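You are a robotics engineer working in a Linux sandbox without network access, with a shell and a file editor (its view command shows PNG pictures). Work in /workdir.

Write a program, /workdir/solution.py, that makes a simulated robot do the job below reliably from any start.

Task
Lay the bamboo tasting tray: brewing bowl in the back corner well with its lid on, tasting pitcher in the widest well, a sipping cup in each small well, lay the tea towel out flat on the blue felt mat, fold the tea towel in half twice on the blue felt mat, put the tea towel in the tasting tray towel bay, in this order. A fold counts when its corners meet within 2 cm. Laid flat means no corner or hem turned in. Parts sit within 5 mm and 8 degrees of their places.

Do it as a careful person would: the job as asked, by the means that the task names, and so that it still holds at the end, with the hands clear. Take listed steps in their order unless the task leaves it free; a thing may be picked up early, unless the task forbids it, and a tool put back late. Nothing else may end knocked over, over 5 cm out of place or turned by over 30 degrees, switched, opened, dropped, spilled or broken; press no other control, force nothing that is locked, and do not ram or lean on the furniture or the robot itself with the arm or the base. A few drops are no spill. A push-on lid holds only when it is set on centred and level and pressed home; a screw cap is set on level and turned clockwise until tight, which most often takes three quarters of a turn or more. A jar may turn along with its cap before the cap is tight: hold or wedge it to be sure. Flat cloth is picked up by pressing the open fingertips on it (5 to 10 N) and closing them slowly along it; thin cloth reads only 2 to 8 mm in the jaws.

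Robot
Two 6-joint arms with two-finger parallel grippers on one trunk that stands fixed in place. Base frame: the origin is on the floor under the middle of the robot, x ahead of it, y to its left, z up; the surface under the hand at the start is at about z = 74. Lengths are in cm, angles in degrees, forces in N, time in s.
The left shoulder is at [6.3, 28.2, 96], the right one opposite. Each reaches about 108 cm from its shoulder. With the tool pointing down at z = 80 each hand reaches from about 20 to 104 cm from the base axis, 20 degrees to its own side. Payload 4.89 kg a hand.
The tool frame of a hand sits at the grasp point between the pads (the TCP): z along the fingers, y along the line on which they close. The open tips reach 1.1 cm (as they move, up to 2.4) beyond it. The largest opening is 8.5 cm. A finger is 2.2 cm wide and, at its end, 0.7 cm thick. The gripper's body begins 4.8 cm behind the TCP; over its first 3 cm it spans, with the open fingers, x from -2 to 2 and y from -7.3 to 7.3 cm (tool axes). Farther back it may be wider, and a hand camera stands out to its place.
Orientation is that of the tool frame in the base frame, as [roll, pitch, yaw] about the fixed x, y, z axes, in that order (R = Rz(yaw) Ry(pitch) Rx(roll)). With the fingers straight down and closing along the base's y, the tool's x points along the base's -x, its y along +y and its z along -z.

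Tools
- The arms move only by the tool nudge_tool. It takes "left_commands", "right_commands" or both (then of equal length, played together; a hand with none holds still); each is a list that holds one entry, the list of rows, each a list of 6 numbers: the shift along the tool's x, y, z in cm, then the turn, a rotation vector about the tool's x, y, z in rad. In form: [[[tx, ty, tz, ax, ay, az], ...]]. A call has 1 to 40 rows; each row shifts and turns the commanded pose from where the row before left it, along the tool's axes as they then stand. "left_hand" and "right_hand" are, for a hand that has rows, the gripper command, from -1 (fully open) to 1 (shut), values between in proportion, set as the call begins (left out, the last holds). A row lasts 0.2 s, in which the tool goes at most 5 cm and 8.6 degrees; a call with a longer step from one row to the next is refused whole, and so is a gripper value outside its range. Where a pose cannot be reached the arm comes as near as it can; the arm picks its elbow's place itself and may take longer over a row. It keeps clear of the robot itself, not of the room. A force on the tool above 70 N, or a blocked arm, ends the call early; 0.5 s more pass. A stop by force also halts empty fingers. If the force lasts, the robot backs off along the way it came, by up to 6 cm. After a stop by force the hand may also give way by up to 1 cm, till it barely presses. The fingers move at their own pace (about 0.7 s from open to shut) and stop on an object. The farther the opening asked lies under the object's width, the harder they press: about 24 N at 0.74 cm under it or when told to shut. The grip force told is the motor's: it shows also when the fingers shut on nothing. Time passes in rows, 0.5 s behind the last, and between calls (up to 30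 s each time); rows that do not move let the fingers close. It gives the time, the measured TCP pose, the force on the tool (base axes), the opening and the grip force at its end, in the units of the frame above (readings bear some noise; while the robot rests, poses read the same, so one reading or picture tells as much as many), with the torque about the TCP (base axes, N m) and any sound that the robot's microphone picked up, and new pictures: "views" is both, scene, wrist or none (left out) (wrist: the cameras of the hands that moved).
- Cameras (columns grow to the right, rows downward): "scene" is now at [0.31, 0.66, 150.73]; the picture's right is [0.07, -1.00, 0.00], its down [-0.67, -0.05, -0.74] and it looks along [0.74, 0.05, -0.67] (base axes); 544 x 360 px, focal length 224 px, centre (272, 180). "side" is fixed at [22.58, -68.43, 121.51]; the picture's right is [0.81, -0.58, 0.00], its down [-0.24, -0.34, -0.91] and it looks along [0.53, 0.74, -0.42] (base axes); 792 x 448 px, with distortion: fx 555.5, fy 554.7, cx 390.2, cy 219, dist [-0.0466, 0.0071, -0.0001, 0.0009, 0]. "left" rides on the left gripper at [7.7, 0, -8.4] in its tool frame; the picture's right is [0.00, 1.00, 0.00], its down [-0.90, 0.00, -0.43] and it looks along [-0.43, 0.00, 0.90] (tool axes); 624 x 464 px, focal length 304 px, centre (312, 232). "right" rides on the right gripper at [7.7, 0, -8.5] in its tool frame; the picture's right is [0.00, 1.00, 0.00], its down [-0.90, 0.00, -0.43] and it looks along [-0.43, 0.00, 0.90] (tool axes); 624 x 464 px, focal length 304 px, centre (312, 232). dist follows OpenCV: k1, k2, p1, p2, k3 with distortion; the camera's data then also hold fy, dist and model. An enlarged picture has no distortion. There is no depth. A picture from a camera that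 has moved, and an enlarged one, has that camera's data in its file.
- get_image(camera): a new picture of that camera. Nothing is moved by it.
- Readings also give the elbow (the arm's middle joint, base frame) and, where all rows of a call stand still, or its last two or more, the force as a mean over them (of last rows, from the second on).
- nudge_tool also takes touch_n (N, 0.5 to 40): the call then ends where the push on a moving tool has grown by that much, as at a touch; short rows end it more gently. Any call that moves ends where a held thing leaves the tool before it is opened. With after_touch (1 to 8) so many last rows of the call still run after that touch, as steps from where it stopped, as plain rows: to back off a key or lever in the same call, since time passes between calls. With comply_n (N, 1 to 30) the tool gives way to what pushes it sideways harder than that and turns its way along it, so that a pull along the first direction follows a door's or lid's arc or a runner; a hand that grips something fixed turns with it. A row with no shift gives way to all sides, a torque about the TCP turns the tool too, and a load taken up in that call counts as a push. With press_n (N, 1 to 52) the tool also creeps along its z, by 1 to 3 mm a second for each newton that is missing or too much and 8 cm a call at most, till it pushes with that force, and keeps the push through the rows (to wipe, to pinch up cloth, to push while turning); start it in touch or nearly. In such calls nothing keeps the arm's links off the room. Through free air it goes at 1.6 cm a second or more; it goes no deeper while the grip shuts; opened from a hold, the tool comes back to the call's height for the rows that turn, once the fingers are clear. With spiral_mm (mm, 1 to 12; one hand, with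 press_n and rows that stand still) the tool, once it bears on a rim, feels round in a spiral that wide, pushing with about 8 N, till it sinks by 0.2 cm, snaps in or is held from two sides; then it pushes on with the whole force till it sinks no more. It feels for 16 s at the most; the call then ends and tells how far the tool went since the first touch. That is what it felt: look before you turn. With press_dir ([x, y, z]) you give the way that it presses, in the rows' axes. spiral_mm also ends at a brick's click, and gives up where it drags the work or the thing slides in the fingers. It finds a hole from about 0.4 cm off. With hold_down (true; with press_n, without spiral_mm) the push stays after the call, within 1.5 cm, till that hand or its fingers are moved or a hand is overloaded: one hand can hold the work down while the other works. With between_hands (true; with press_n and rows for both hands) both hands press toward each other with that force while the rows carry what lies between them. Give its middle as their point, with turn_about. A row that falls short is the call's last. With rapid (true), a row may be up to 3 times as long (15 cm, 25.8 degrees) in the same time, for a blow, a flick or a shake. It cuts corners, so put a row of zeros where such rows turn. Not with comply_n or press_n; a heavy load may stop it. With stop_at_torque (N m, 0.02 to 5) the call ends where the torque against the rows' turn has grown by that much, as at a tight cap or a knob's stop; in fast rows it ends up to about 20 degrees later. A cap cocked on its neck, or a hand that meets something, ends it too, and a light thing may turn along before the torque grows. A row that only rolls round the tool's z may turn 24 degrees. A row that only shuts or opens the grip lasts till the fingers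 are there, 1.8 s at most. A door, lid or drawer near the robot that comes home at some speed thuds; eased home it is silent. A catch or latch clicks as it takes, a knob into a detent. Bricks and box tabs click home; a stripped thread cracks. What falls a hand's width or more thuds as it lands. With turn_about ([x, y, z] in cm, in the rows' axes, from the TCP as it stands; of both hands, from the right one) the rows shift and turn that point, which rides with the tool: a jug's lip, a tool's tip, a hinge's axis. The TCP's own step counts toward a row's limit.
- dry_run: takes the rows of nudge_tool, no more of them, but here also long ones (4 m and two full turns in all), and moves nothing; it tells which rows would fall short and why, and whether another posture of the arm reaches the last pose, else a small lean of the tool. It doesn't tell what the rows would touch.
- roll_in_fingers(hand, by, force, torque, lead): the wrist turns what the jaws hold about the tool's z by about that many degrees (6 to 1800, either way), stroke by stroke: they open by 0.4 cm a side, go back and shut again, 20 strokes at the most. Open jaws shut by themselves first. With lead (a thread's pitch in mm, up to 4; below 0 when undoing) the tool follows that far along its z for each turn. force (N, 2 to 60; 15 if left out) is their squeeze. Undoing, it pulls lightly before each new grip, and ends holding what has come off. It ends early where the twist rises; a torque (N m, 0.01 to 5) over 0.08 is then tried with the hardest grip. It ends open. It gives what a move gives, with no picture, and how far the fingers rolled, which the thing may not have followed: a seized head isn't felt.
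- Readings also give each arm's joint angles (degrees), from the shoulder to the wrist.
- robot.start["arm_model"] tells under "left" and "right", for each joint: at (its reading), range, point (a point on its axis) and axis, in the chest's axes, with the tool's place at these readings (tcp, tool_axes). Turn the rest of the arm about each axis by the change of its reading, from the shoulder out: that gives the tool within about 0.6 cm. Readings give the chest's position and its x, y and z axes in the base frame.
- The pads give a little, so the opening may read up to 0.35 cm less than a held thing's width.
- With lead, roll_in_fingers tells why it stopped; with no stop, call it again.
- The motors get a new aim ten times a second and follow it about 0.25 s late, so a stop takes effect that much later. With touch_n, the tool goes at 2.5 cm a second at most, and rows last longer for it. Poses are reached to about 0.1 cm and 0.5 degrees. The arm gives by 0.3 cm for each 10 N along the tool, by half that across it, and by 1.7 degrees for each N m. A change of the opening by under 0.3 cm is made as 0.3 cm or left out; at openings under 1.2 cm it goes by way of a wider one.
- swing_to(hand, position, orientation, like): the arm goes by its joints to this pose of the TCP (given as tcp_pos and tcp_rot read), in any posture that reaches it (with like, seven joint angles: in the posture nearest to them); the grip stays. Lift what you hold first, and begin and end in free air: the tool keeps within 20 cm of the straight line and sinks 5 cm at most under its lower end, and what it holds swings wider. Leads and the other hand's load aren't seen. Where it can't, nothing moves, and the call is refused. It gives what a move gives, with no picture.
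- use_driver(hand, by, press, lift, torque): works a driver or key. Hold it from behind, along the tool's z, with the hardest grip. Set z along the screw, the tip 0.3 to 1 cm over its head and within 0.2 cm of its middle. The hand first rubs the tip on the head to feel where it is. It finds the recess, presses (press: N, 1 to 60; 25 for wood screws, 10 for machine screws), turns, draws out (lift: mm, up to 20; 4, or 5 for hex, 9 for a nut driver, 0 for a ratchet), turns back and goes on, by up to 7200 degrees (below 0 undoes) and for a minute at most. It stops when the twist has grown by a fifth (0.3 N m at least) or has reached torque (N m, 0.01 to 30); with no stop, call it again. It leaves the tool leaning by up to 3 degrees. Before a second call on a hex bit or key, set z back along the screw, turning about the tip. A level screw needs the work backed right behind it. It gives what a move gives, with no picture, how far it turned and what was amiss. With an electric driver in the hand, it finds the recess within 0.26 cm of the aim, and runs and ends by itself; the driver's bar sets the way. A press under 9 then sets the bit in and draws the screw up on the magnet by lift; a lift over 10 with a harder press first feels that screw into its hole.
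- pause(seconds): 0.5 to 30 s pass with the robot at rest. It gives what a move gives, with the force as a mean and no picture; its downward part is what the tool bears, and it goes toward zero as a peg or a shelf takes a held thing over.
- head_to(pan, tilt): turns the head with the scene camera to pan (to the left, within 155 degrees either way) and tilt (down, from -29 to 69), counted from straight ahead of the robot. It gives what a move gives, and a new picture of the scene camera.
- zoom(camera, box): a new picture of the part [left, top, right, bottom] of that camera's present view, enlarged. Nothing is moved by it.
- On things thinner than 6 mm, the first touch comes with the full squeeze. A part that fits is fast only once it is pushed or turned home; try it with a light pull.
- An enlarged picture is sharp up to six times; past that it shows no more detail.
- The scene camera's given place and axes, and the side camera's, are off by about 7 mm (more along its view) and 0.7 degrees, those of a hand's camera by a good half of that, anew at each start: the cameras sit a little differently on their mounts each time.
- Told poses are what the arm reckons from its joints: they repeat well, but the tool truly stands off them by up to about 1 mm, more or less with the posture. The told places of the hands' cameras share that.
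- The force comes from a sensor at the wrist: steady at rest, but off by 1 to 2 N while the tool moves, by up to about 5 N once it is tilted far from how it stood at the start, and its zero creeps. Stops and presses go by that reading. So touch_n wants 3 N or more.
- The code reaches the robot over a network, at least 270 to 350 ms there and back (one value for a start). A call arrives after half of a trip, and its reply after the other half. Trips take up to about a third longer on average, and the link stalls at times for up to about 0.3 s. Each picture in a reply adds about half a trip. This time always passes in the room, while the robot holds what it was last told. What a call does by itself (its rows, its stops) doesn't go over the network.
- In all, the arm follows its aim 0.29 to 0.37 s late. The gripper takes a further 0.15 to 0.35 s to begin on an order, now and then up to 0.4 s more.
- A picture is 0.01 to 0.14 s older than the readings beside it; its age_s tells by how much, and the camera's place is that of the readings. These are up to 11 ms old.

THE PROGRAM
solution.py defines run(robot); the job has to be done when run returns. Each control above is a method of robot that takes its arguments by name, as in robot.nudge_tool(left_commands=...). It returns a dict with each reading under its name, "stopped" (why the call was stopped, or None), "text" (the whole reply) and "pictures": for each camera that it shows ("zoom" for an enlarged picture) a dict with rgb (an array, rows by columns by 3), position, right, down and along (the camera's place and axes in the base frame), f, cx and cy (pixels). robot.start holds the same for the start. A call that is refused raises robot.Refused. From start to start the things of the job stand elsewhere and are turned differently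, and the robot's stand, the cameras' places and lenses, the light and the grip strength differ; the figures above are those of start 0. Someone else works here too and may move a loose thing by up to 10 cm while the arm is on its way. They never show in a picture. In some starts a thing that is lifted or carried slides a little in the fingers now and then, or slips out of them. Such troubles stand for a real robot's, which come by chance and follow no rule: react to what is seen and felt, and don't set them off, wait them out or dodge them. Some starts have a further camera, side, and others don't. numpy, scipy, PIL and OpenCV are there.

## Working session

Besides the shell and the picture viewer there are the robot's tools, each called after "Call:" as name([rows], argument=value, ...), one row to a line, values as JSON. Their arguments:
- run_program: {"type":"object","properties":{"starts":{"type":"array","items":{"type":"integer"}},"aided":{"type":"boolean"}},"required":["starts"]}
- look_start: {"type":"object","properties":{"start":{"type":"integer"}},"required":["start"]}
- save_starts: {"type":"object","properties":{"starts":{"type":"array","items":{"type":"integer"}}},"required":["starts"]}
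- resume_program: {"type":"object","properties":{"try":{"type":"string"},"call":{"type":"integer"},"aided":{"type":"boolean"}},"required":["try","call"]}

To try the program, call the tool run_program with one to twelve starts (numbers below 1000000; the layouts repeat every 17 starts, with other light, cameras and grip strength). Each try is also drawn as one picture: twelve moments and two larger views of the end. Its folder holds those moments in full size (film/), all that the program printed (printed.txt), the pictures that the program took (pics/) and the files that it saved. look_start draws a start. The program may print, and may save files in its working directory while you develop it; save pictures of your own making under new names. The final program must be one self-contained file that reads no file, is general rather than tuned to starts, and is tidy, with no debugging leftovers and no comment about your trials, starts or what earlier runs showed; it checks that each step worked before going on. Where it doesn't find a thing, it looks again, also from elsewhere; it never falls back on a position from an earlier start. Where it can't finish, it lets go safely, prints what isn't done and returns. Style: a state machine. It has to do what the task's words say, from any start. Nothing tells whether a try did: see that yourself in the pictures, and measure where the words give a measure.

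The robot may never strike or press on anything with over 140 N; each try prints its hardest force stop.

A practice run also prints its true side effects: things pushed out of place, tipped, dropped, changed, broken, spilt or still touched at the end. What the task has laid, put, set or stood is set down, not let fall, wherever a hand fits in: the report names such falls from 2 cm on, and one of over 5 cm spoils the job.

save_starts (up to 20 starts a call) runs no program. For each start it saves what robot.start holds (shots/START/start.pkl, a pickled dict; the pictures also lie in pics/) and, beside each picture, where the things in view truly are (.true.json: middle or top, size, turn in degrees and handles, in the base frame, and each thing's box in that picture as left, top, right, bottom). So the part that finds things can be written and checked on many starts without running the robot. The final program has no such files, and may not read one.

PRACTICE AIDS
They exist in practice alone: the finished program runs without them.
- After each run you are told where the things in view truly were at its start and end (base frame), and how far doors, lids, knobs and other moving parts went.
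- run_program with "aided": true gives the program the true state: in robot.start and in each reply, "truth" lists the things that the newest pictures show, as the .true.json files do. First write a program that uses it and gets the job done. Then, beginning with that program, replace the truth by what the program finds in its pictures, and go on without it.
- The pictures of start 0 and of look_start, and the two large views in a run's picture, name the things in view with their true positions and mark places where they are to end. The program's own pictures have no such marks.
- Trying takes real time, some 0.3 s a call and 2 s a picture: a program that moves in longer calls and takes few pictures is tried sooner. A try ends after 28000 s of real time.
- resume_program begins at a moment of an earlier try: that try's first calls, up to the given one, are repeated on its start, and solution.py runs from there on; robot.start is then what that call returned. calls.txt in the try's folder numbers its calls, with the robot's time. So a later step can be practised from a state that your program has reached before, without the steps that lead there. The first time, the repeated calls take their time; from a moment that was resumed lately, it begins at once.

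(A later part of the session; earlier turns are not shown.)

```bash
cd /workdir; cat src/p3_tray.py src/p4_serve.py
```

```text
# ---------------------------------------------------------------- the tray and the tea things

@dataclass(frozen=True)
class Kind:
    """A round tea thing: its circular edges as (radius, height), and where the pads take it."""
    name: str
    count: int
    radius: float
    height: float
    edges: tuple
    grip_width: float
    bite: float
    blue: bool = False


BOWL = Kind("brewing bowl", 1, 3.2, 4.8, ((3.2, 4.8), (2.97, 4.8)), 6.35, 2.0)
LID = Kind("lid", 1, 3.25, 2.58, ((3.23, 0.72), (1.02, 2.58), (0.82, 2.58)), 2.0, 0.82)
PITCHER = Kind("tasting pitcher", 1, 2.6, 4.8, ((2.51, 4.8), (2.2, 4.8)), 5.0, 2.2)
CUP = Kind("sipping cup", 2, 2.4, 2.75, ((2.36, 2.65), (2.06, 2.7)), 4.75, 1.7, blue=True)
KINDS = (BOWL, LID, PITCHER, CUP)

TRAY_SIZE = np.array([21.6, 35.6])
TRAY_WALL = 0.6
RIM_Z, DECK_Z, WELL_Z, BAY_Z = TABLE_Z + 2.2, TABLE_Z + 1.8, TABLE_Z + 1.3, TABLE_Z + 0.6
DECK_EDGE = 3.5
LID_SEAT = 4.2
LEAST_SCORE = 0.29
LEAST_SAMENESS = 0.4
HOVER = 10.0
# The wells in the tray's axes, in the order in which they are filled, with their radii.
WELLS = ((BOWL, (5.0, 13.5), 2.15), (PITCHER, (5.0, 6.8), 2.6), (CUP, (-5.0, 13.5), 1.85), (CUP, (-5.0, 6.8), 1.85))


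@dataclass
class Thing:
    kind: Kind
    foot: np.ndarray
    score: float = 1.0

    @property
    def top(self):
        return self.foot[2] + self.kind.height

    @property
    def rim(self):
        return lifted(self.foot[:2] + self.kind.radius * direction(np.arange(0, 360, 15)).T, self.top)

    def clearance(self, points):
        return float(np.maximum(np.linalg.norm(points[:, :2] - self.foot[:2], axis=1) - self.kind.radius,
                                points[:, 2] - self.top).min())


class Patch:
    """A horizontal grid onto which pictures are laid; its first index runs along x."""

    def __init__(self, centre, half, step):
        self.step = step
        count = 2 * np.round(np.broadcast_to(half, 2) / step).astype(int) + 1
        self.low = np.asarray(centre, float)[:2] - step * (count // 2)
        self.points = self.place(np.moveaxis(np.indices(count), 0, -1))
        self.known_edges = {}

    def place(self, index):
        return self.low + self.step * np.asarray(index, float)

    def seen(self, view, image, z):
        return view.sample(image, lifted(self.points, z))

    def edges(self, views, z):
        """Edges at height z, summed over the views: their doubled angles as complex numbers, and the views' count."""
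        if z in self.known_edges:
            return self.known_edges[z]
        field, count = 0, 0
        for view in views:
            image = cv2.GaussianBlur(self.seen(view, view.rgb, z), (0, 0), 0.06 / self.step)
            slope = (cv2.Sobel(image, -1, 0, 1) + 1j * cv2.Sobel(image, -1, 1, 0)) / (8 * self.step)
            strongest = cv2.dilate((np.abs(slope) ** 2).mean(-1), np.ones((2 * round(0.12 / self.step) + 1,) * 2))
            faint = 0.25 * (image.mean(-1) + 0.1)
            clear = cv2.erode(self.seen(view, view.clear, z), np.ones((7, 7)))
            field = field + clear * (slope ** 2).mean(-1) / (strongest + faint ** 2)
            count = count + clear
        self.known_edges[z] = field, count
        return field, count

    def ring_fit(self, edges, radius):
        """For every centre, how well the edges follow a circle of that radius, from -1 to 1."""
        offset = Patch((0, 0), radius + 2 * self.step, self.step).points @ (1, 1j)
        ring = np.maximum(1 - np.abs(np.abs(offset) - radius) / self.step, 0)
        ring /= ring.sum()
        spokes = ring * np.exp(2j * np.angle(offset))
        field, count = edges
        fit = correlate(field.real, spokes.real) + correlate(field.imag, spokes.imag)
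        return fit / np.maximum(correlate(count, ring), 0.7)

    def peak(self, field):
        """The place of a field's highest value, between the grid's points."""
        index = np.array(np.unravel_index(np.argmax(field), field.shape))
        around = np.pad(field, 1, mode="edge")[index[0]:index[0] + 3, index[1]:index[1] + 3]
        lines = np.array([around[:, 1], around[1]])
        return self.place(index + (lines[:, 2] - lines[:, 0]) / (2 * lines @ (-1, 2, -1) + 1e-6))


def correlate(field, kernel):
    return cv2.filter2D(field.astype(np.float32), -1, kernel, borderType=cv2.BORDER_CONSTANT)


def likeness(patch, views, kind, foot_z):
    """For every place of the patch, how much the pictures look like that thing standing there."""
    weights = np.sqrt([radius for radius, _ in kind.edges])
    fit = np.average([patch.ring_fit(patch.edges(views, foot_z + height), radius)
                      for radius, height in kind.edges], 0, weights)
    radius, height = kind.edges[0]
    right, count = 0, 0
    for view in views:
        colour = view.coloured(BLUE) if kind.blue else (view.hsv[..., 1] < 0.22).astype(np.float32)
        right = right + patch.seen(view, colour * view.clear, foot_z + height)
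        count = count + patch.seen(view, view.clear, foot_z + height)
    disc = (np.linalg.norm(Patch((0, 0), radius, patch.step).points, axis=-1) < radius).astype(np.float32)
    return fit * np.clip(correlate(right, disc) / (0.6 * correlate(count, disc) + 1), 0, 1)


def locate(views, kind, foot, reach):
    """The best match for a thing of this kind within reach of a place."""
    patch = Patch(foot, reach + kind.radius + 0.5, 0.06)
    field = likeness(patch, views, kind, foot[2]) * (np.abs(patch.points - foot[:2]).max(-1) <= reach)
    return Thing(kind, lifted(patch.peak(field), foot[2]), float(field.max()))


def find_things(views, area, tray, mat):
    """The tea things that stand upright in an area, on the table, the mat or the tray."""
    table = Patch(area.centre, area.size / 2, 0.12)
    deck, bay = (Patch(tray.at(0, middle), 13.0, 0.12) for middle in (10.5, -6.8))
    floors = [(table, TABLE_Z, tray.outside(table.points) > 1, KINDS),
              (deck, WELL_Z, tray.outside(deck.points) < 0, KINDS),
              (deck, WELL_Z + LID_SEAT, tray.outside(deck.points) < 0, [LID]),
              (bay, BAY_Z, bay_of(tray).outside(bay.points) < 0, KINDS)]
    matches = []
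    for patch, z, where, kinds in floors:
        for kind in kinds:
            field = likeness(patch, views, kind, z) * where
            for xy in patch.place(np.argwhere((field > 0.2) & (field == ndimage.maximum_filter(field, 25)))):
                matches.append(locate(views, kind, lifted(xy, MAT_Z if mat.outside(xy) < 0 else z), 0.5))
    things = []
    for match in sorted(matches, key=lambda thing: -thing.score):
        if (match.score > LEAST_SCORE and sum(thing.kind is match.kind for thing in things) < match.kind.count
                and all(dist(thing.foot[:2], match.foot[:2]) > 4.2 or stacked(thing, match) for thing in things)):
            things.append(match)
    return things


def spout_heading(views, pitcher):
    """The heading in which the bright rim bulges outward."""
    angles = np.arange(360.0)
    points = lifted(pitcher.foot[:2] + np.multiply.outer([2.3, 2.65, 3.1], direction(angles).T), pitcher.top - 0.1)
    bulge = sum((view.sample(view.rgb, points).mean(-1).T @ (-0.5, 1, -0.5)) * view.sample(view.clear, points).min(0)
                for view in views)
    return angles[np.argmax(ndimage.gaussian_filter1d(bulge, 9, mode="wrap"))]


def sameness(before, after, thing):
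    """How alike a held thing looks in two pictures of the hand's camera; it falls if the thing slides."""
    inside = before.clear - before.without(thing.rim).clear
    details = [np.tanh(cv2.Laplacian(cv2.GaussianBlur(np.log(view.rgb.mean(-1) + 0.05), (0, 0), 2.0), -1) / 0.005)
               for view in (before, after)]
    return np.corrcoef(*(detail[inside > 0] for detail in details))[0, 1]


def bay_of(tray):
    near = TRAY_WALL - TRAY_SIZE[1] / 2
    return Rect(tray.at(0, (near + DECK_EDGE) / 2), tray.yaw,
                np.array([TRAY_SIZE[0] - 2 * TRAY_WALL, DECK_EDGE - near]))


def tray_clearance(tray, points):
    beside = np.maximum(tray.outside(points), -bay_of(tray).outside(points))
    return float(np.maximum(beside, points[:, 2] - RIM_Z + 0.6).min())


def stacked(first, second):
    return {first.kind, second.kind} == {BOWL, LID} and abs(first.foot[2] - second.foot[2]) > LID_SEAT - 1


def tray_edges():
    """Points on the tray's edges in its own axes, with the edges' normals, by height."""
    def outline(half):
        along = np.linspace(-0.95, 0.95, 24)
        return [(point * half, normal) for side in (-1, 1) for t in along
                for point, normal in ((np.array([side, t]), 0.0), (np.array([t, side]), 90.0))]

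    deck = [(np.add(centre, radius * direction(angle)), angle)
            for _, centre, radius in WELLS for angle in range(0, 360, 15)]
    deck += [(np.array([x, DECK_EDGE]), 90.0) for x in np.linspace(-9, 9, 24)]
    return {RIM_Z: outline(TRAY_SIZE / 2) + outline(TRAY_SIZE / 2 - TRAY_WALL), DECK_Z: deck}


def rough_place(views, colour, z, area, narrowest):
    """The rectangle round the largest stretch of a colour in an area, leaving out narrow parts."""
    patch = Patch(area.centre, area.size / 2, 0.4)
    votes = sum(patch.seen(view, view.coloured(colour) * view.clear, z) for view in views)
    count = sum(patch.seen(view, view.clear, z) for view in views)
    brush = np.ones((round(narrowest / patch.step),) * 2)
    mask = largest(ndimage.binary_opening(ndimage.binary_closing(votes > 0.5 * count + 0.01), brush))
    return Rect.around(patch.points[mask]) if mask.sum() * patch.step ** 2 > 150 else None


def fit_tray(views, guess, reach):
    """The tray's pose that suits the pictures' edges best near a guess, and how well it does."""
    patch = Patch(guess.centre, 21 + reach, 0.08)
    layers = [(patch.edges(views, z), np.array([point for point, _ in model]) @ (1, 1j),
               np.radians([normal for _, normal in model])) for z, model in tray_edges().items()]

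    def fit(poses):
        spin = np.exp(1j * np.radians(poses[:, 2:]))
        total = seen = 0
        for (field, count), points, normals in layers:
            at = points * spin + (poses[:, :2] @ (1, 1j))[:, None]
            index = np.round((np.dstack([at.real, at.imag]) - patch.low) / patch.step).astype(int)
            index = tuple(np.clip(index, 0, len(field) - 1).transpose(2, 0, 1))
            total = total + (field[index] * np.exp(-2j * normals) / spin ** 2).real.sum(1)
            seen = seen + count[index].sum(1)
        return total / np.maximum(seen, 40)

    best = np.r_[guess.centre, guess.yaw]
    for span, steps in ((reach, round(reach / 0.14)), (0.2, 5)):
        line = np.linspace(-span, span, 2 * steps + 1)
        poses = best + np.array(list(product(line, line, 3 * line)))
        scores = np.concatenate([fit(part) for part in np.array_split(poses, 1 + len(poses) // 2000)])
        best = poses[np.argmax(scores)]
    return Rect(best[:2], best[2], TRAY_SIZE), scores.max()


def find_tray(views, area, last_seen):
    """The tray, with the deck at the end that its second axis points to."""
    if last_seen is not None:
        tray, score = fit_tray(views, last_seen, 0.45)
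        if score > 1.3 * LEAST_SCORE:
            return tray
    rough = rough_place(views, BAMBOO, RIM_Z, area, 1.2)
    if rough is None:
        return None
    yaw = rough.yaw + (90 if rough.size[0] > rough.size[1] else 0)
    tray, score = max((fit_tray(views, Rect(rough.centre, yaw + flip, TRAY_SIZE), 1.4) for flip in (0, 180)),
                      key=lambda result: result[1])
    return tray if score > LEAST_SCORE else None


# ---------------------------------------------------------------- taking and setting down tea things

@dataclass
class Grip:
    """How the tool stands to a thing's foot: its yaw, and its lean about the closing line."""
    kind: Kind
    yaw: float
    lean: float

    @property
    def opening(self):
        return min(self.kind.grip_width + 1.8, MAX_OPENING)

    def pose(self, foot):
        """The pads' lowest corner goes the thing's bite below its top; a steep lean stops short, to reach far."""
        rotation = tool_down(self.yaw, self.lean)
        sine, cosine = np.sin(np.radians(self.lean)), np.cos(np.radians(self.lean))
        aside = 0.7 * sine
        depth = (self.kind.bite - (1.1 - abs(aside)) * abs(sine)) / cosine
        short = 0.09 * (self.kind.bite - 0.8) * max(abs(self.lean) - 30, 0) * unit(lifted(rotation[:, 2], 0.0))
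        top = foot + self.kind.height * UP - short
        return top + rotation @ (-aside, 0, depth - tip_reach(self.kind.grip_width)), rotation


class Table:
    """What is known of the things on the table, and the planning of grips among them."""

    def __init__(self, body, mat):
        self.body, self.mat = body, mat
        self.tray = None
        self.things = []

    def clearance(self, points, but):
        return min([tray_clearance(self.tray, points), points[:, 2].min() - TABLE_Z + 0.5]
                   + [thing.clearance(points) for thing in self.things if not any(thing is other for other in but)])

    def grip_cost(self, grip, foot, but):
        """Infinite where the arm cannot come down on the place; else lower the more room it has."""
        pose = grip.pose(foot)
        arm_room = min(self.body.room({"left": raised(pose, by)}) for by in (0.0, HOVER))
        if arm_room < 0.8:
            return np.inf
        finger_room = min(self.clearance(gripper_points(*pose, opening), but)
                          for opening in (grip.opening, grip.kind.grip_width))
        if finger_room < 0.15:
            return np.inf
        return 60 * max(1.0 - finger_room, 0) + 10 * max(2.5 - arm_room, 0) + 0.02 * abs(grip.yaw + 60)

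    def best_release(self, grip, goal, but, turn_by):
        """The cost and the grip for setting a held thing down, turned by the wanted angle if it can be."""
        wanted = grip.yaw + (turn_by or 0.0)
        options = [replace(grip, yaw=wrap(wanted + more)) for more in range(0, 360, 15)]
        return min(((self.grip_cost(option, goal, but)
                     + abs(wrap(option.yaw - wanted)) * (0.02 if turn_by is None else 2.0), option)
                    for option in options), key=lambda pair: pair[0])

    def plan_grip(self, thing, goal, but, turn_by):
        """The grip that suits both the thing's place and its goal best, with as little lean as may be."""
        best, least = None, np.inf
        for lean in sorted(range(-45, 46, 5), key=abs):
            lean_cost = abs(lean) * (1.0 if thing.kind is LID else 0.4)
            if lean_cost > least:
                break
            grips = [Grip(thing.kind, yaw, lean) for yaw in range(-180, 180, 15 if lean < 45 else 5)]
            for cost, grip in sorted(((self.grip_cost(grip, thing.foot, [thing]) + lean_cost, grip)
                                      for grip in grips), key=lambda pair: pair[0])[:1 if turn_by is None else 8]:
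                if cost < least:
                    cost += self.best_release(grip, goal, but, turn_by)[0]
                    best, least = (grip, cost) if cost < least else (best, least)
        return best

    def free_spot(self, thing):
        """The nearest level place for the thing that has room all round and lies within easy reach."""
        spots = Patch(self.mat.centre + (0, 20), 26.0, 1.0).points.reshape(-1, 2)
        good = ((np.abs(self.mat.outside(spots)) > 4) & (self.tray.outside(spots) > 7)
                & (spots[:, 0] > self.mat.centre[0] - 10) & (spots[:, 1] < self.mat.centre[1] + 45)
                & (np.linalg.norm(spots - self.body.arm["left"].base[:2], axis=1) < 93))
        for other in self.things:
            good &= np.linalg.norm(spots - other.foot[:2], axis=1) > 9
        spot = min(spots[good], key=lambda spot: dist(spot, thing.foot[:2]))
        return lifted(spot, MAT_Z if self.mat.outside(spot) < 0 else TABLE_Z)

    def carry_path(self, grip, foot, release, goal, but):
        """The lowest way from foot to above goal that is clear even if the thing slides down the fingers."""
        along = lifted(goal - foot, 0.0)
        share = max(0.5, 1 - 9 / max(np.linalg.norm(along), 1))
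        yaws = [np.degrees(self.body.arm["left"].blendable(*end)[3]) for end in (grip.pose(foot), release.pose(goal))]
        between = replace(grip, yaw=np.interp(share, (0, 1), yaws))
        outline = lifted(grip.kind.radius * direction(np.arange(0, 360, 30)).T, 0.9 - grip.kind.bite)
        offset = grip.pose(np.zeros(3))
        lowest = max(RIM_Z + 0.2 + grip.kind.bite, foot[2] + 1.5)
        for low, detour in product(lowest + np.arange(10), (0, -7, 7, -14, 14)):
            via, high = foot + share * along + detour * np.cross(UP, unit(along)), max(low, goal[2] + 1.5)
            path = [grip.pose(lifted(foot, low)), *(between.pose(lifted(via, z)) for z in sorted({low, high})),
                    release.pose(lifted(goal, high))]
            poses = [step["left"] for step in self.body.steps({"left": path[1:]}, 1.5, {"left": path[0]})]
            points = np.vstack([np.vstack([gripper_points(position, rotation, grip.kind.grip_width),
                                           position - rotation @ offset[1].T @ offset[0] + outline])
                                for position, rotation in poses])
            at_ends = [self.clearance(np.vstack([gripper_points(*pose, grip.kind.grip_width), place + outline]), but)
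                       for pose, place in ((path[0], lifted(foot, low)), (path[-1], lifted(goal, high)))]
            if (self.clearance(points, but) > max(min(1.2, min(at_ends) - 0.1), 0.1)
                    and self.body.is_free({"left": path[1:]}, {"left": path[0]})):
                return path
        raise Trouble(f"no way to carry the {grip.kind.name}")
```

```bash
cd /workdir && ls runs/062_start173/pics | grep png | tr '\n' ' '; echo; ls runs/062_start176/pics | grep png | tr '\n' ' ' | cut -c1-1800; echo; sed -n 85,125p runs/062_start173/calls.txt | tr '\n' ';'
```

```text
000_left.png 000_right.png 000_scene.png 000_side.png 001_scene.png 005_right.png 007_right.png 010_right.png 012_right.png 015_right.png 019_left.png 021_left.png 024_left.png 027_left.png 029_left.png 032_left.png 034_left.png 038_left.png 040_left.png 043_left.png 045_left.png 048_left.png 050_left.png 054_left.png 056_left.png 059_left.png 072_left.png 074_left.png 076_left.png 079_left.png 082_left.png 084_left.png 088_left.png 090_left.png 092_left.png 104_left.png 107_left.png 109_left.png 111_left.png 114_left.png 116_left.png 119_left.png 126_left.png 128_left.png 131_left.png 133_left.png 136_left.png 138_left.png 140_left.png 142_left.png 146_left.png 148_left.png 150_left.png 152_left.png 155_left.png 157_left.png 159_left.png 161_left.png 165_left.png 167_left.png 169_left.png 171_left.png 174_left.png 176_left.png 178_left.png 180_left.png 184_left.png 186_left.png 188_left.png 190_left.png 193_left.png 195_left.png 197_left.png 199_left.png 203_left.png 205_left.png 207_left.png 209_left.png 212_left.png 214_left.png 216_left.png 218_left.png 
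000_left.png 000_right.png 000_scene.png 000_side.png 001_scene.png 005_right.png 007_right.png 010_right.png 012_right.png 015_right.png 019_left.png 021_left.png 024_left.png 027_left.png 029_left.png 032_left.png 034_left.png 038_left.png 040_left.png 043_left.png 045_left.png 048_left.png 050_left.png 054_left.png 056_left.png 059_left.png 072_left.png 074_left.png 076_left.png 079_left.png 082_left.png 084_left.png 088_left.png 090_left.png 092_left.png 104_left.png 107_left.png 109_left.png 111_left.png 114_left.png 116_left.png 122_left.png 124_left.png 126_left.png 128_left.png 131_left.png 133_left.png 136_left.png 138_left.png 145_left.png 147_left.png 150_left.png 152_left.png 155_left.png 157_left.png 160_left.png 162_left.png 164_left.png 176_left.png 178_left.png 180_left.png 182_left.png 185_left.png 187_left.png 190_left.png 192_left.png 194_left.png 205_left.png 208_left.png 210_left.png 212_left.png 215_left.png 217_left.png 220_left.png 222_left.png 224_left.png 235_left.png 237_left.png 240_left.png 242_left.png 245_scene.png 247_left.png 248_right.png 251_left.png 252_right.png 276_left.png 277_right.png 279_left.png 280_right.png 291_left.png 292_right.png 294_left.png 295_right.png 305_left.png 306_right.png 308_left.png 309_right.png 318_left.png 319_right.png 326_left.png 328_left.png 330_left.png 332_left.png 334_left.png 335_right.png 343_left.png 344_right.png 346_left.png 347_right.png 354_left.png 355_right.png 357_left.png 358_right.png 372_left.png 373_right.png 377_left.png 379_left.png 381_left.png 383_left.png 

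85 165.7 s nudge_tool;86 166.1 s get_image;87 168.5 s nudge_tool;88 168.8 s get_image;89 171.1 s nudge_tool;90 171.4 s get_image;91 185.2 s nudge_tool;92 185.5 s get_image;93 187.6 s nudge_tool;94 188.0 s get_image;95 191.8 s nudge_tool;96 193.4 s nudge_tool;97 193.8 s get_image;98 196.1 s nudge_tool;99 197.5 s nudge_tool;100 199.6 s nudge_tool;101 200.8 s nudge_tool;102 203.2 s nudge_tool;103 203.6 s get_image;104 205.8 s nudge_tool;105 206.1 s get_image;106 208.6 s nudge_tool;107 208.9 s get_image;108 211.1 s nudge_tool;109 211.5 s get_image;110 221.2 s nudge_tool;111 221.6 s get_image;112 224.2 s nudge_tool;113 224.6 s get_image;114 227.1 s nudge_tool;115 227.5 s get_image;116 230.1 s nudge_tool;117 230.4 s get_image;118 245.5 s nudge_tool;119 247.7 s nudge_tool;120 248.1 s get_image;121 250.3 s nudge_tool;122 250.6 s get_image;123 253.0 s nudge_tool;124 253.4 s get_image;125 255.6 s nudge_tool;
```

```bash
cd /workdir && python - <<'EOF'
import cv2,numpy as np
def row(r,ns):
    ims=[]
    for n in ns:
        im=cv2.resize(cv2.imread(f'runs/{r}/pics/{n:03d}_left.png'),(390,290),interpolation=cv2.INTER_AREA)
        cv2.putText(im,str(n),(3,14),0,.5,(0,255,255)); ims.append(im)
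    return np.hstack(ims)
cv2.imwrite('out/m.png',np.vstack([row('062_start173',[114,119,128,131,138]),row('062_start176',[116,126,138,145,152])]))
EOF
ls runs/038_start*/t_*.pkl | wc -l; ls runs/038_start0/ 2>/dev/null; ls runs | grep ^038; ls dev; grep -ln "t_%\|t_{" dev/*.py
```

```text
45
038_start85
038_start86
038_start87
038_start88
038_start89
038_start90
038_start91
038_start92
038_start93
038_start94
038_start95
038_start96
base.py
common.py
data.py
dbg.py
e1.py
e10.py
e11.py
e12.py
e13.py
e14.py
e15.py
e16.py
e17.py
e18.py
e2.py
e3.py
e4.py
e5.py
e6.py
e7.py
e8.py
e9.py
fold1.py
h.py
p6_flip.py
r55.py
src_030
src_035
src_049
src_before_port
tw.py
v.py
x.py
x036.py
x038.py
x2.py
x50.py
x53.py
dev/x038.py
```

View /workdir/out/m.png

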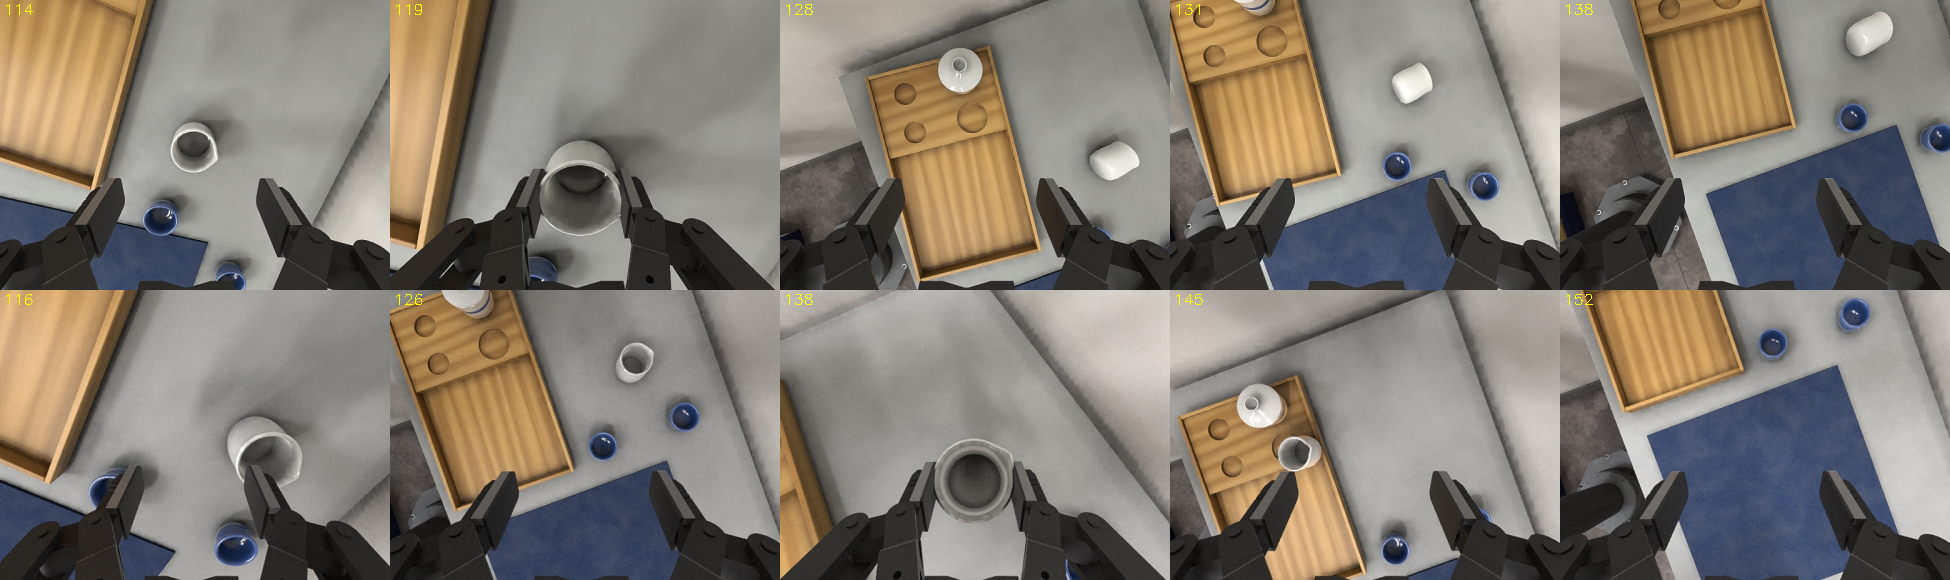

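```bash
cd /workdir && grep -H "left the tool\|has left the fingers\|has slid" runs/*/printed.txt runs/*/log.txt 2>/dev/null | grep -v "^runs/03[0-9].*towel\|runs/02" | cut -c1-130 | sed 's/the commanded.*//' | tail -40; cat dev/x038.py | head -70; sed -n 112,150p runs/062_start176/calls.txt | tr '\n' ';'
```

```text
runs/051_start157/printed.txt:The brewing bowl has slid in the fingers.
runs/052_start168/printed.txt:The sipping cup has slid in the fingers.
runs/062_start158/printed.txt:spread_towel: stopped in row 16 (right hand): the held thing left the tool; 
runs/062_start173/printed.txt:carry_thing: stopped in row 6 (left hand): the held thing left the tool; 
runs/062_start176/printed.txt:carry_thing: stopped in row 11 (left hand): the held thing left the tool; 
runs/004_start0/log.txt:[7 t=24.5 real=132] l [60.9, 4.63, 106.15] [-180.0, 0.1, 180.0] F[0.5, 0.4, -0.5] w=0.2 g=23.6 r [60.81, -
runs/005_start1/log.txt:[5 t=58.2 real=41] l [90.83, -0.1, 82.49] [176.3, 14.0, 132.7] F[-0.2, 0.1, 0.0] w=0.24 g=2.8 r [66.12, 0.
runs/006_start1/log.txt:[9 t=65.1 real=66] l [90.89, -2.98, 95.47] [176.1, 14.5, 134.1] F[0.3, 0.9, -0.8] w=0.19 g=7.3 r [66.97, -
runs/007_start0/log.txt:[4 t=12.2 real=12] r [74.99, -11.96, 79.14] [180.0, 0.2, -179.9] F[-0.6, -0.1, 0.0] w=0.03 g=0.1 stopped i
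runs/007_start0/log.txt:[7 t=18.6 real=17] l [75.02, 8.03, 76.79] [-180.0, 0.0, -180.0] F[1.0, -0.5, 1.5] w=0.0 g=17.3 r [75.01, -
runs/007_start0/log.txt:[11 t=26.2 real=24] l [75.01, 7.98, 76.78] [-179.9, 0.0, -180.0] F[-1.2, 0.2, 1.1] w=0.0 g=19.8 r [74.93, 
runs/007_start1/log.txt:[3 t=6.8 real=7] l [75.07, 8.14, 76.87] [-179.9, 0.1, -180.0] F[-0.5, 0.0, 0.7] w=0.0 g=16.9 r [75.0, -11.
runs/007_start1/log.txt:[12 t=23.8 real=24] r [75.01, -12.08, 76.83] [-180.0, 0.1, -180.0] F[1.1, -0.1, 1.3] w=0.0 g=17.1 stopped 
runs/007_start1/log.txt:[17 t=40.9 real=43] l [75.04, 8.05, 79.03] [-179.9, 0.2, 179.9] F[0.6, 0.4, -0.4] w=0.0 g=17.3 r [74.94, -
runs/008_start1/log.txt:[6 t=59.9 real=35] l [90.75, -0.32, 83.78] F[-0.1, 0.6, -0.3] w=0.0 g=16.8 r [66.24, 0.49, 83.79] F[0.0, 0
runs/014_start48/log.txt:  [38 t=72.7 96s n=4 ] l [93.39, 48.76, 82.54] F[-1.8, 0.7, -1.7] w=5.12 g=0.1 stopped in row 4 (left han
runs/014_start48/log.txt:PRINT seat_thing: stopped in row 4 (left hand): the held thing left the tool; 
runs/015_start52/log.txt:  [87 t=161.3 233s n=6 ] l [94.16, 27.55, 83.44] F[-0.8, -0.2, 0.4] w=3.85 g=0.1 stopped in row 6 (left h
runs/015_start52/log.txt:PRINT carry_thing: stopped in row 6 (left hand): the held thing left the tool; 
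runs/016_start1/log.txt:  [38 t=77.5 228s n=19 ] l [70.16, -23.3, 83.24] F[-0.1, 0.3, -0.5] w=0.0 g=16.6 r [75.1, -39.99, 83.32] F
runs/016_start1/log.txt:LOST stopped in row 3 (left hand): the held thing left the tool; 
runs/016_start3/log.txt:  [64 t=141.1 565s n=2 ] l [77.99, 6.23, 107.85] F[0.3, 0.2, -0.1] w=0.24 g=12.3 r [77.99, -17.19, 107.76]
runs/016_start4/log.txt:  [72 t=153.5 608s n=2 ] l [78.05, 6.43, 107.77] F[-0.2, -0.6, 0.1] w=0.25 g=10.1 r [77.98, -17.16, 107.8]
runs/017_start10/log.txt:  [46 t=97.0 450s n=2 ] r [87.73, -13.87, 77.22] F[-0.1, 0.1, -0.2] w=0.04 g=0.1 stopped in row 2 (right 
runs/017_start11/log.txt:  [46 t=94.3 439s n=2 ] r [85.19, -19.02, 77.38] F[0.0, 0.0, 0.1] w=0.0 g=0.0 stopped in row 2 (right han
runs/017_start4/log.txt:  [45 t=89.0 419s n=2 ] r [84.08, -20.19, 77.35] F[0.2, 0.0, 0.0] w=0.0 g=19.4 stopped in row 2 (right han
runs/017_start5/log.txt:  [48 t=98.0 481s n=2 ] r [83.94, -18.93, 77.42] F[-1.0, -0.3, -0.7] w=0.0 g=9.0 stopped in row 2 (right h
runs/019_start3/log.txt:  [55 t=111.1 346s n=20 ] l [81.44, 6.75, 107.04] F[0.3, 0.2, 0.4] w=0.0 g=22.9 r [80.47, -17.09, 106.9] F
runs/019_start3/log.txt:TROUBLE stopped in row 19 (left hand): the held thing left the tool; 
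runs/037_start74/log.txt:  [361 t=793.3 1773s n=24 ] l [86.39, 6.53, 100.38] F[0.6, 0.2, -0.4] w=0.25 g=40.4 r [72.61, -13.2, 100.
runs/037_start76/log.txt:  [100 t=194.2 368s n=9 ] l [85.19, 32.95, 83.3] F[-0.1, 0.0, 0.0] w=3.8 g=0.0 stopped in row 5 (left han
runs/037_start76/log.txt:PRINT carry_thing: stopped in row 5 (left hand): the held thing left the tool; 
runs/037_start77/log.txt:  [415 t=918.3 2100s n=2 ] r [66.68, 6.85, 77.2] F[0.8, -0.6, -0.8] w=0.0 g=19.7 stopped in row 2 (right 
runs/037_start79/log.txt:  [323 t=719.4 1626s n=3 ] r [68.44, 24.59, 86.38] F[0.5, 0.4, -0.1] w=0.0 g=0.2 stopped in row 3 (right 
runs/037_start79/log.txt:  [424 t=957.2 2228s n=2 ] r [81.75, -14.25, 77.17] F[0.6, 0.5, 0.4] w=0.0 g=16.8 stopped in row 2 (right
runs/037_start81/log.txt:  [303 t=622.3 1396s n=20 ] l [64.58, 0.62, 99.54] F[0.4, -0.1, -1.3] w=0.0 g=25.6 r [64.65, -8.9, 99.51]
runs/037_start81/log.txt:PRINT fold_again: stopped in row 14 (left hand): the held thing left the tool; 
runs/037_start83/log.txt:  [387 t=828.9 1905s n=2 ] r [72.26, -21.82, 77.2] F[-0.5, -0.2, -0.8] w=0.0 g=31.9 stopped in row 2 (rig
runs/038_start86/log.txt:  [455 t=1027.6 2548s n=2 ] l [66.7, -17.97, 77.32] F[-1.0, 0.3, 0.5] w=0.12 g=35.7 r [90.4, -18.07, 77.1
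runs/039_start5/log.txt:  [99 t=221.4 581s n=2 ] l [66.81, 0.44, 77.29] F[0.1, 0.1, 0.0] w=0.24 g=30.8 r [90.06, 0.77, 77.29] F[0.
SKIP_TRAY=True
def pack(v): return (cv2.imencode('.jpg',np.clip(v.rgb*128,0,255).astype(np.uint8),[1,97,cv2.IMWRITE_JPEG_SAMPLING_FACTOR,cv2.IMWRITE_JPEG_SAMPLING_FACTOR_444])[1],v.position,v.axes,v.focal,v.centre,np.packbits(v.clear>.5))
def things_now():
    R_['r'].head_to(pan=15,tilt=45)
    return [t for t in R_['r'].last['truth'] if any(k in t['name'] for k in('bowl','pitcher','cup'))]
def drops(j,v):
    b=j.body; rng=np.random.default_rng(v+100); count=Counter(); tipped=0
    for k in range(10):
        b.park('right'); views=j.survey(); T=j.table
        if k:
            tr=things_now(); n=sum(t['tilt']>6 for t in tr); me=[t for t in tr if t['name']==dict(lid='brewing bowl lid').get(last.name,last.name)]
            log('DROP',last.name,'at',at,'kick',kick,[(t['centre'],t['tilt']) for t in me],'found',len(T.things))
            log('NOTE','%s:%s'%(last.name.split()[-1][:3],'/'.join(str(round(t['tilt'])) for t in me)))
            if n>tipped or len(T.things)<5-n:
                pickle.dump(dict(views=[pack(x) for x in views],truth=tr,tray=(T.tray.centre,T.tray.yaw),mat=(j.mat.centre,j.mat.yaw,j.mat.size),found=[(t.kind.name,t.foot,t.score) for t in T.things]),open('t_%03d.pkl'%R_['r'].n,'wb'))
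            tipped=n
        if k==9 or not T.things: break
        W={PITCHER:1,BOWL:1.2,CUP:1.6,LID:2.5}
        j.thing=th=min(T.things,key=lambda t:(count[t.kind]+1)*W[t.kind]+rng.random()*.5); count[th.kind]+=1; last=th.kind
        well=WELLS[{BOWL:0,LID:0,PITCHER:1,CUP:2+k%2}[th.kind]][1]
        j.target=j.goal(th.kind,well) if T.tray.outside(th.foot)>0 else T.free_spot(th); j.turn_by=None
        at,kick=None,0
        try:
            if j.take_thing()!=j.carry_thing: continue
            g=j.grip; foot=b.position('left')-g.pose(np.zeros(3))[0]
            rel=T.best_release(g,j.target,j.ignored(),None)[1]; path=T.carry_path(g,foot,rel,j.target,j.ignored())
            b.go({'left':path[:1]},step=1.2)
            P=[s['left'] for s in b.steps({'left':path[1:]},2.5)]; i=int(rng.integers(0,max(len(P)-2,1)))
            kick=int(rng.choice([0,10,20,30])); p,Rm=P[i]; K=turn(lifted(direction(rng.random()*360),0.),kick)
            Q=[(p+kick*.03*UP,K@Rm) for p,Rm in P[i:i+3]]
            if not b.is_free({'left':P[:i]+Q}): Q=P[i:i+3]; kick=0
            b.go({'left':P[:i]+Q[:1]},step=2.5); at=(b.position('left')-g.pose(np.zeros(3))[0]).round(1)
            b.move({'left':Q[1:] or Q},step=1.5,opening=min(th.kind.grip_width+.9,8.5),settle=2)
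        except Trouble as e: log('NOTE','T:'+str(e)[:25])
        j.grip=None; b.shift(['left'],8*UP); j.let_go()
    j.grip=None
def variant(v,j):
    def it(s):
        if s.stage==STOWED: s.tray_laid=True; return None
        s.fallback=s.inspect_tray
        if s.visits['inspect_tray']==1: drops(s,v)
        s.tray_laid=True; return s.find_towel
    it.__name__='inspect_tray'; Dev.inspect_tray=it
MOST_VISITS.update(spread_towel=5)
wrapm(Spreading,'shake_out',lambda s,o,t: log('NOTE','SHAKE'))
112 232.6 s get_image;113 235.0 s nudge_tool;114 235.6 s get_image;115 238.8 s nudge_tool;116 240.2 s nudge_tool;117 241.9 s nudge_tool;118 243.2 s nudge_tool;119 245.2 s nudge_tool;120 245.5 s get_image;121 247.7 s nudge_tool;122 248.1 s get_image;123 250.4 s nudge_tool;124 250.8 s get_image;125 253.1 s nudge_tool;126 253.5 s get_image;127 265.7 s nudge_tool;128 266.1 s get_image;129 268.1 s nudge_tool;130 268.5 s get_image;131 272.2 s nudge_tool;132 274.0 s nudge_tool;133 274.5 s get_image;134 276.6 s nudge_tool;135 277.0 s get_image;136 279.2 s nudge_tool;137 279.5 s get_image;138 281.4 s nudge_tool;139 286.4 s nudge_tool;140 287.8 s nudge_tool;141 291.3 s nudge_tool;142 292.9 s nudge_tool;143 294.9 s nudge_tool;144 296.5 s nudge_tool;145 297.6 s nudge_tool;146 300.1 s nudge_tool;147 300.4 s get_image;148 302.6 s nudge_tool;149 303.0 s get_image;150 305.4 s nudge_tool;
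```

```bash
cd /workdir && python - <<'EOF'
import cv2,numpy as np,json
ims=[]
for n in [136,138,145,147,150,155,157,160]:
    im=cv2.resize(cv2.imread(f'runs/062_start176/pics/{n:03d}_left.png'),(468,348),interpolation=cv2.INTER_AREA)
    cv2.putText(im,str(n),(3,14),0,.5,(0,255,255)); ims.append(im)
cv2.imwrite('out/m.png',np.vstack([np.hstack(ims[:4]),np.hstack(ims[4:])]))
EOF
```

```text
(no output)
```

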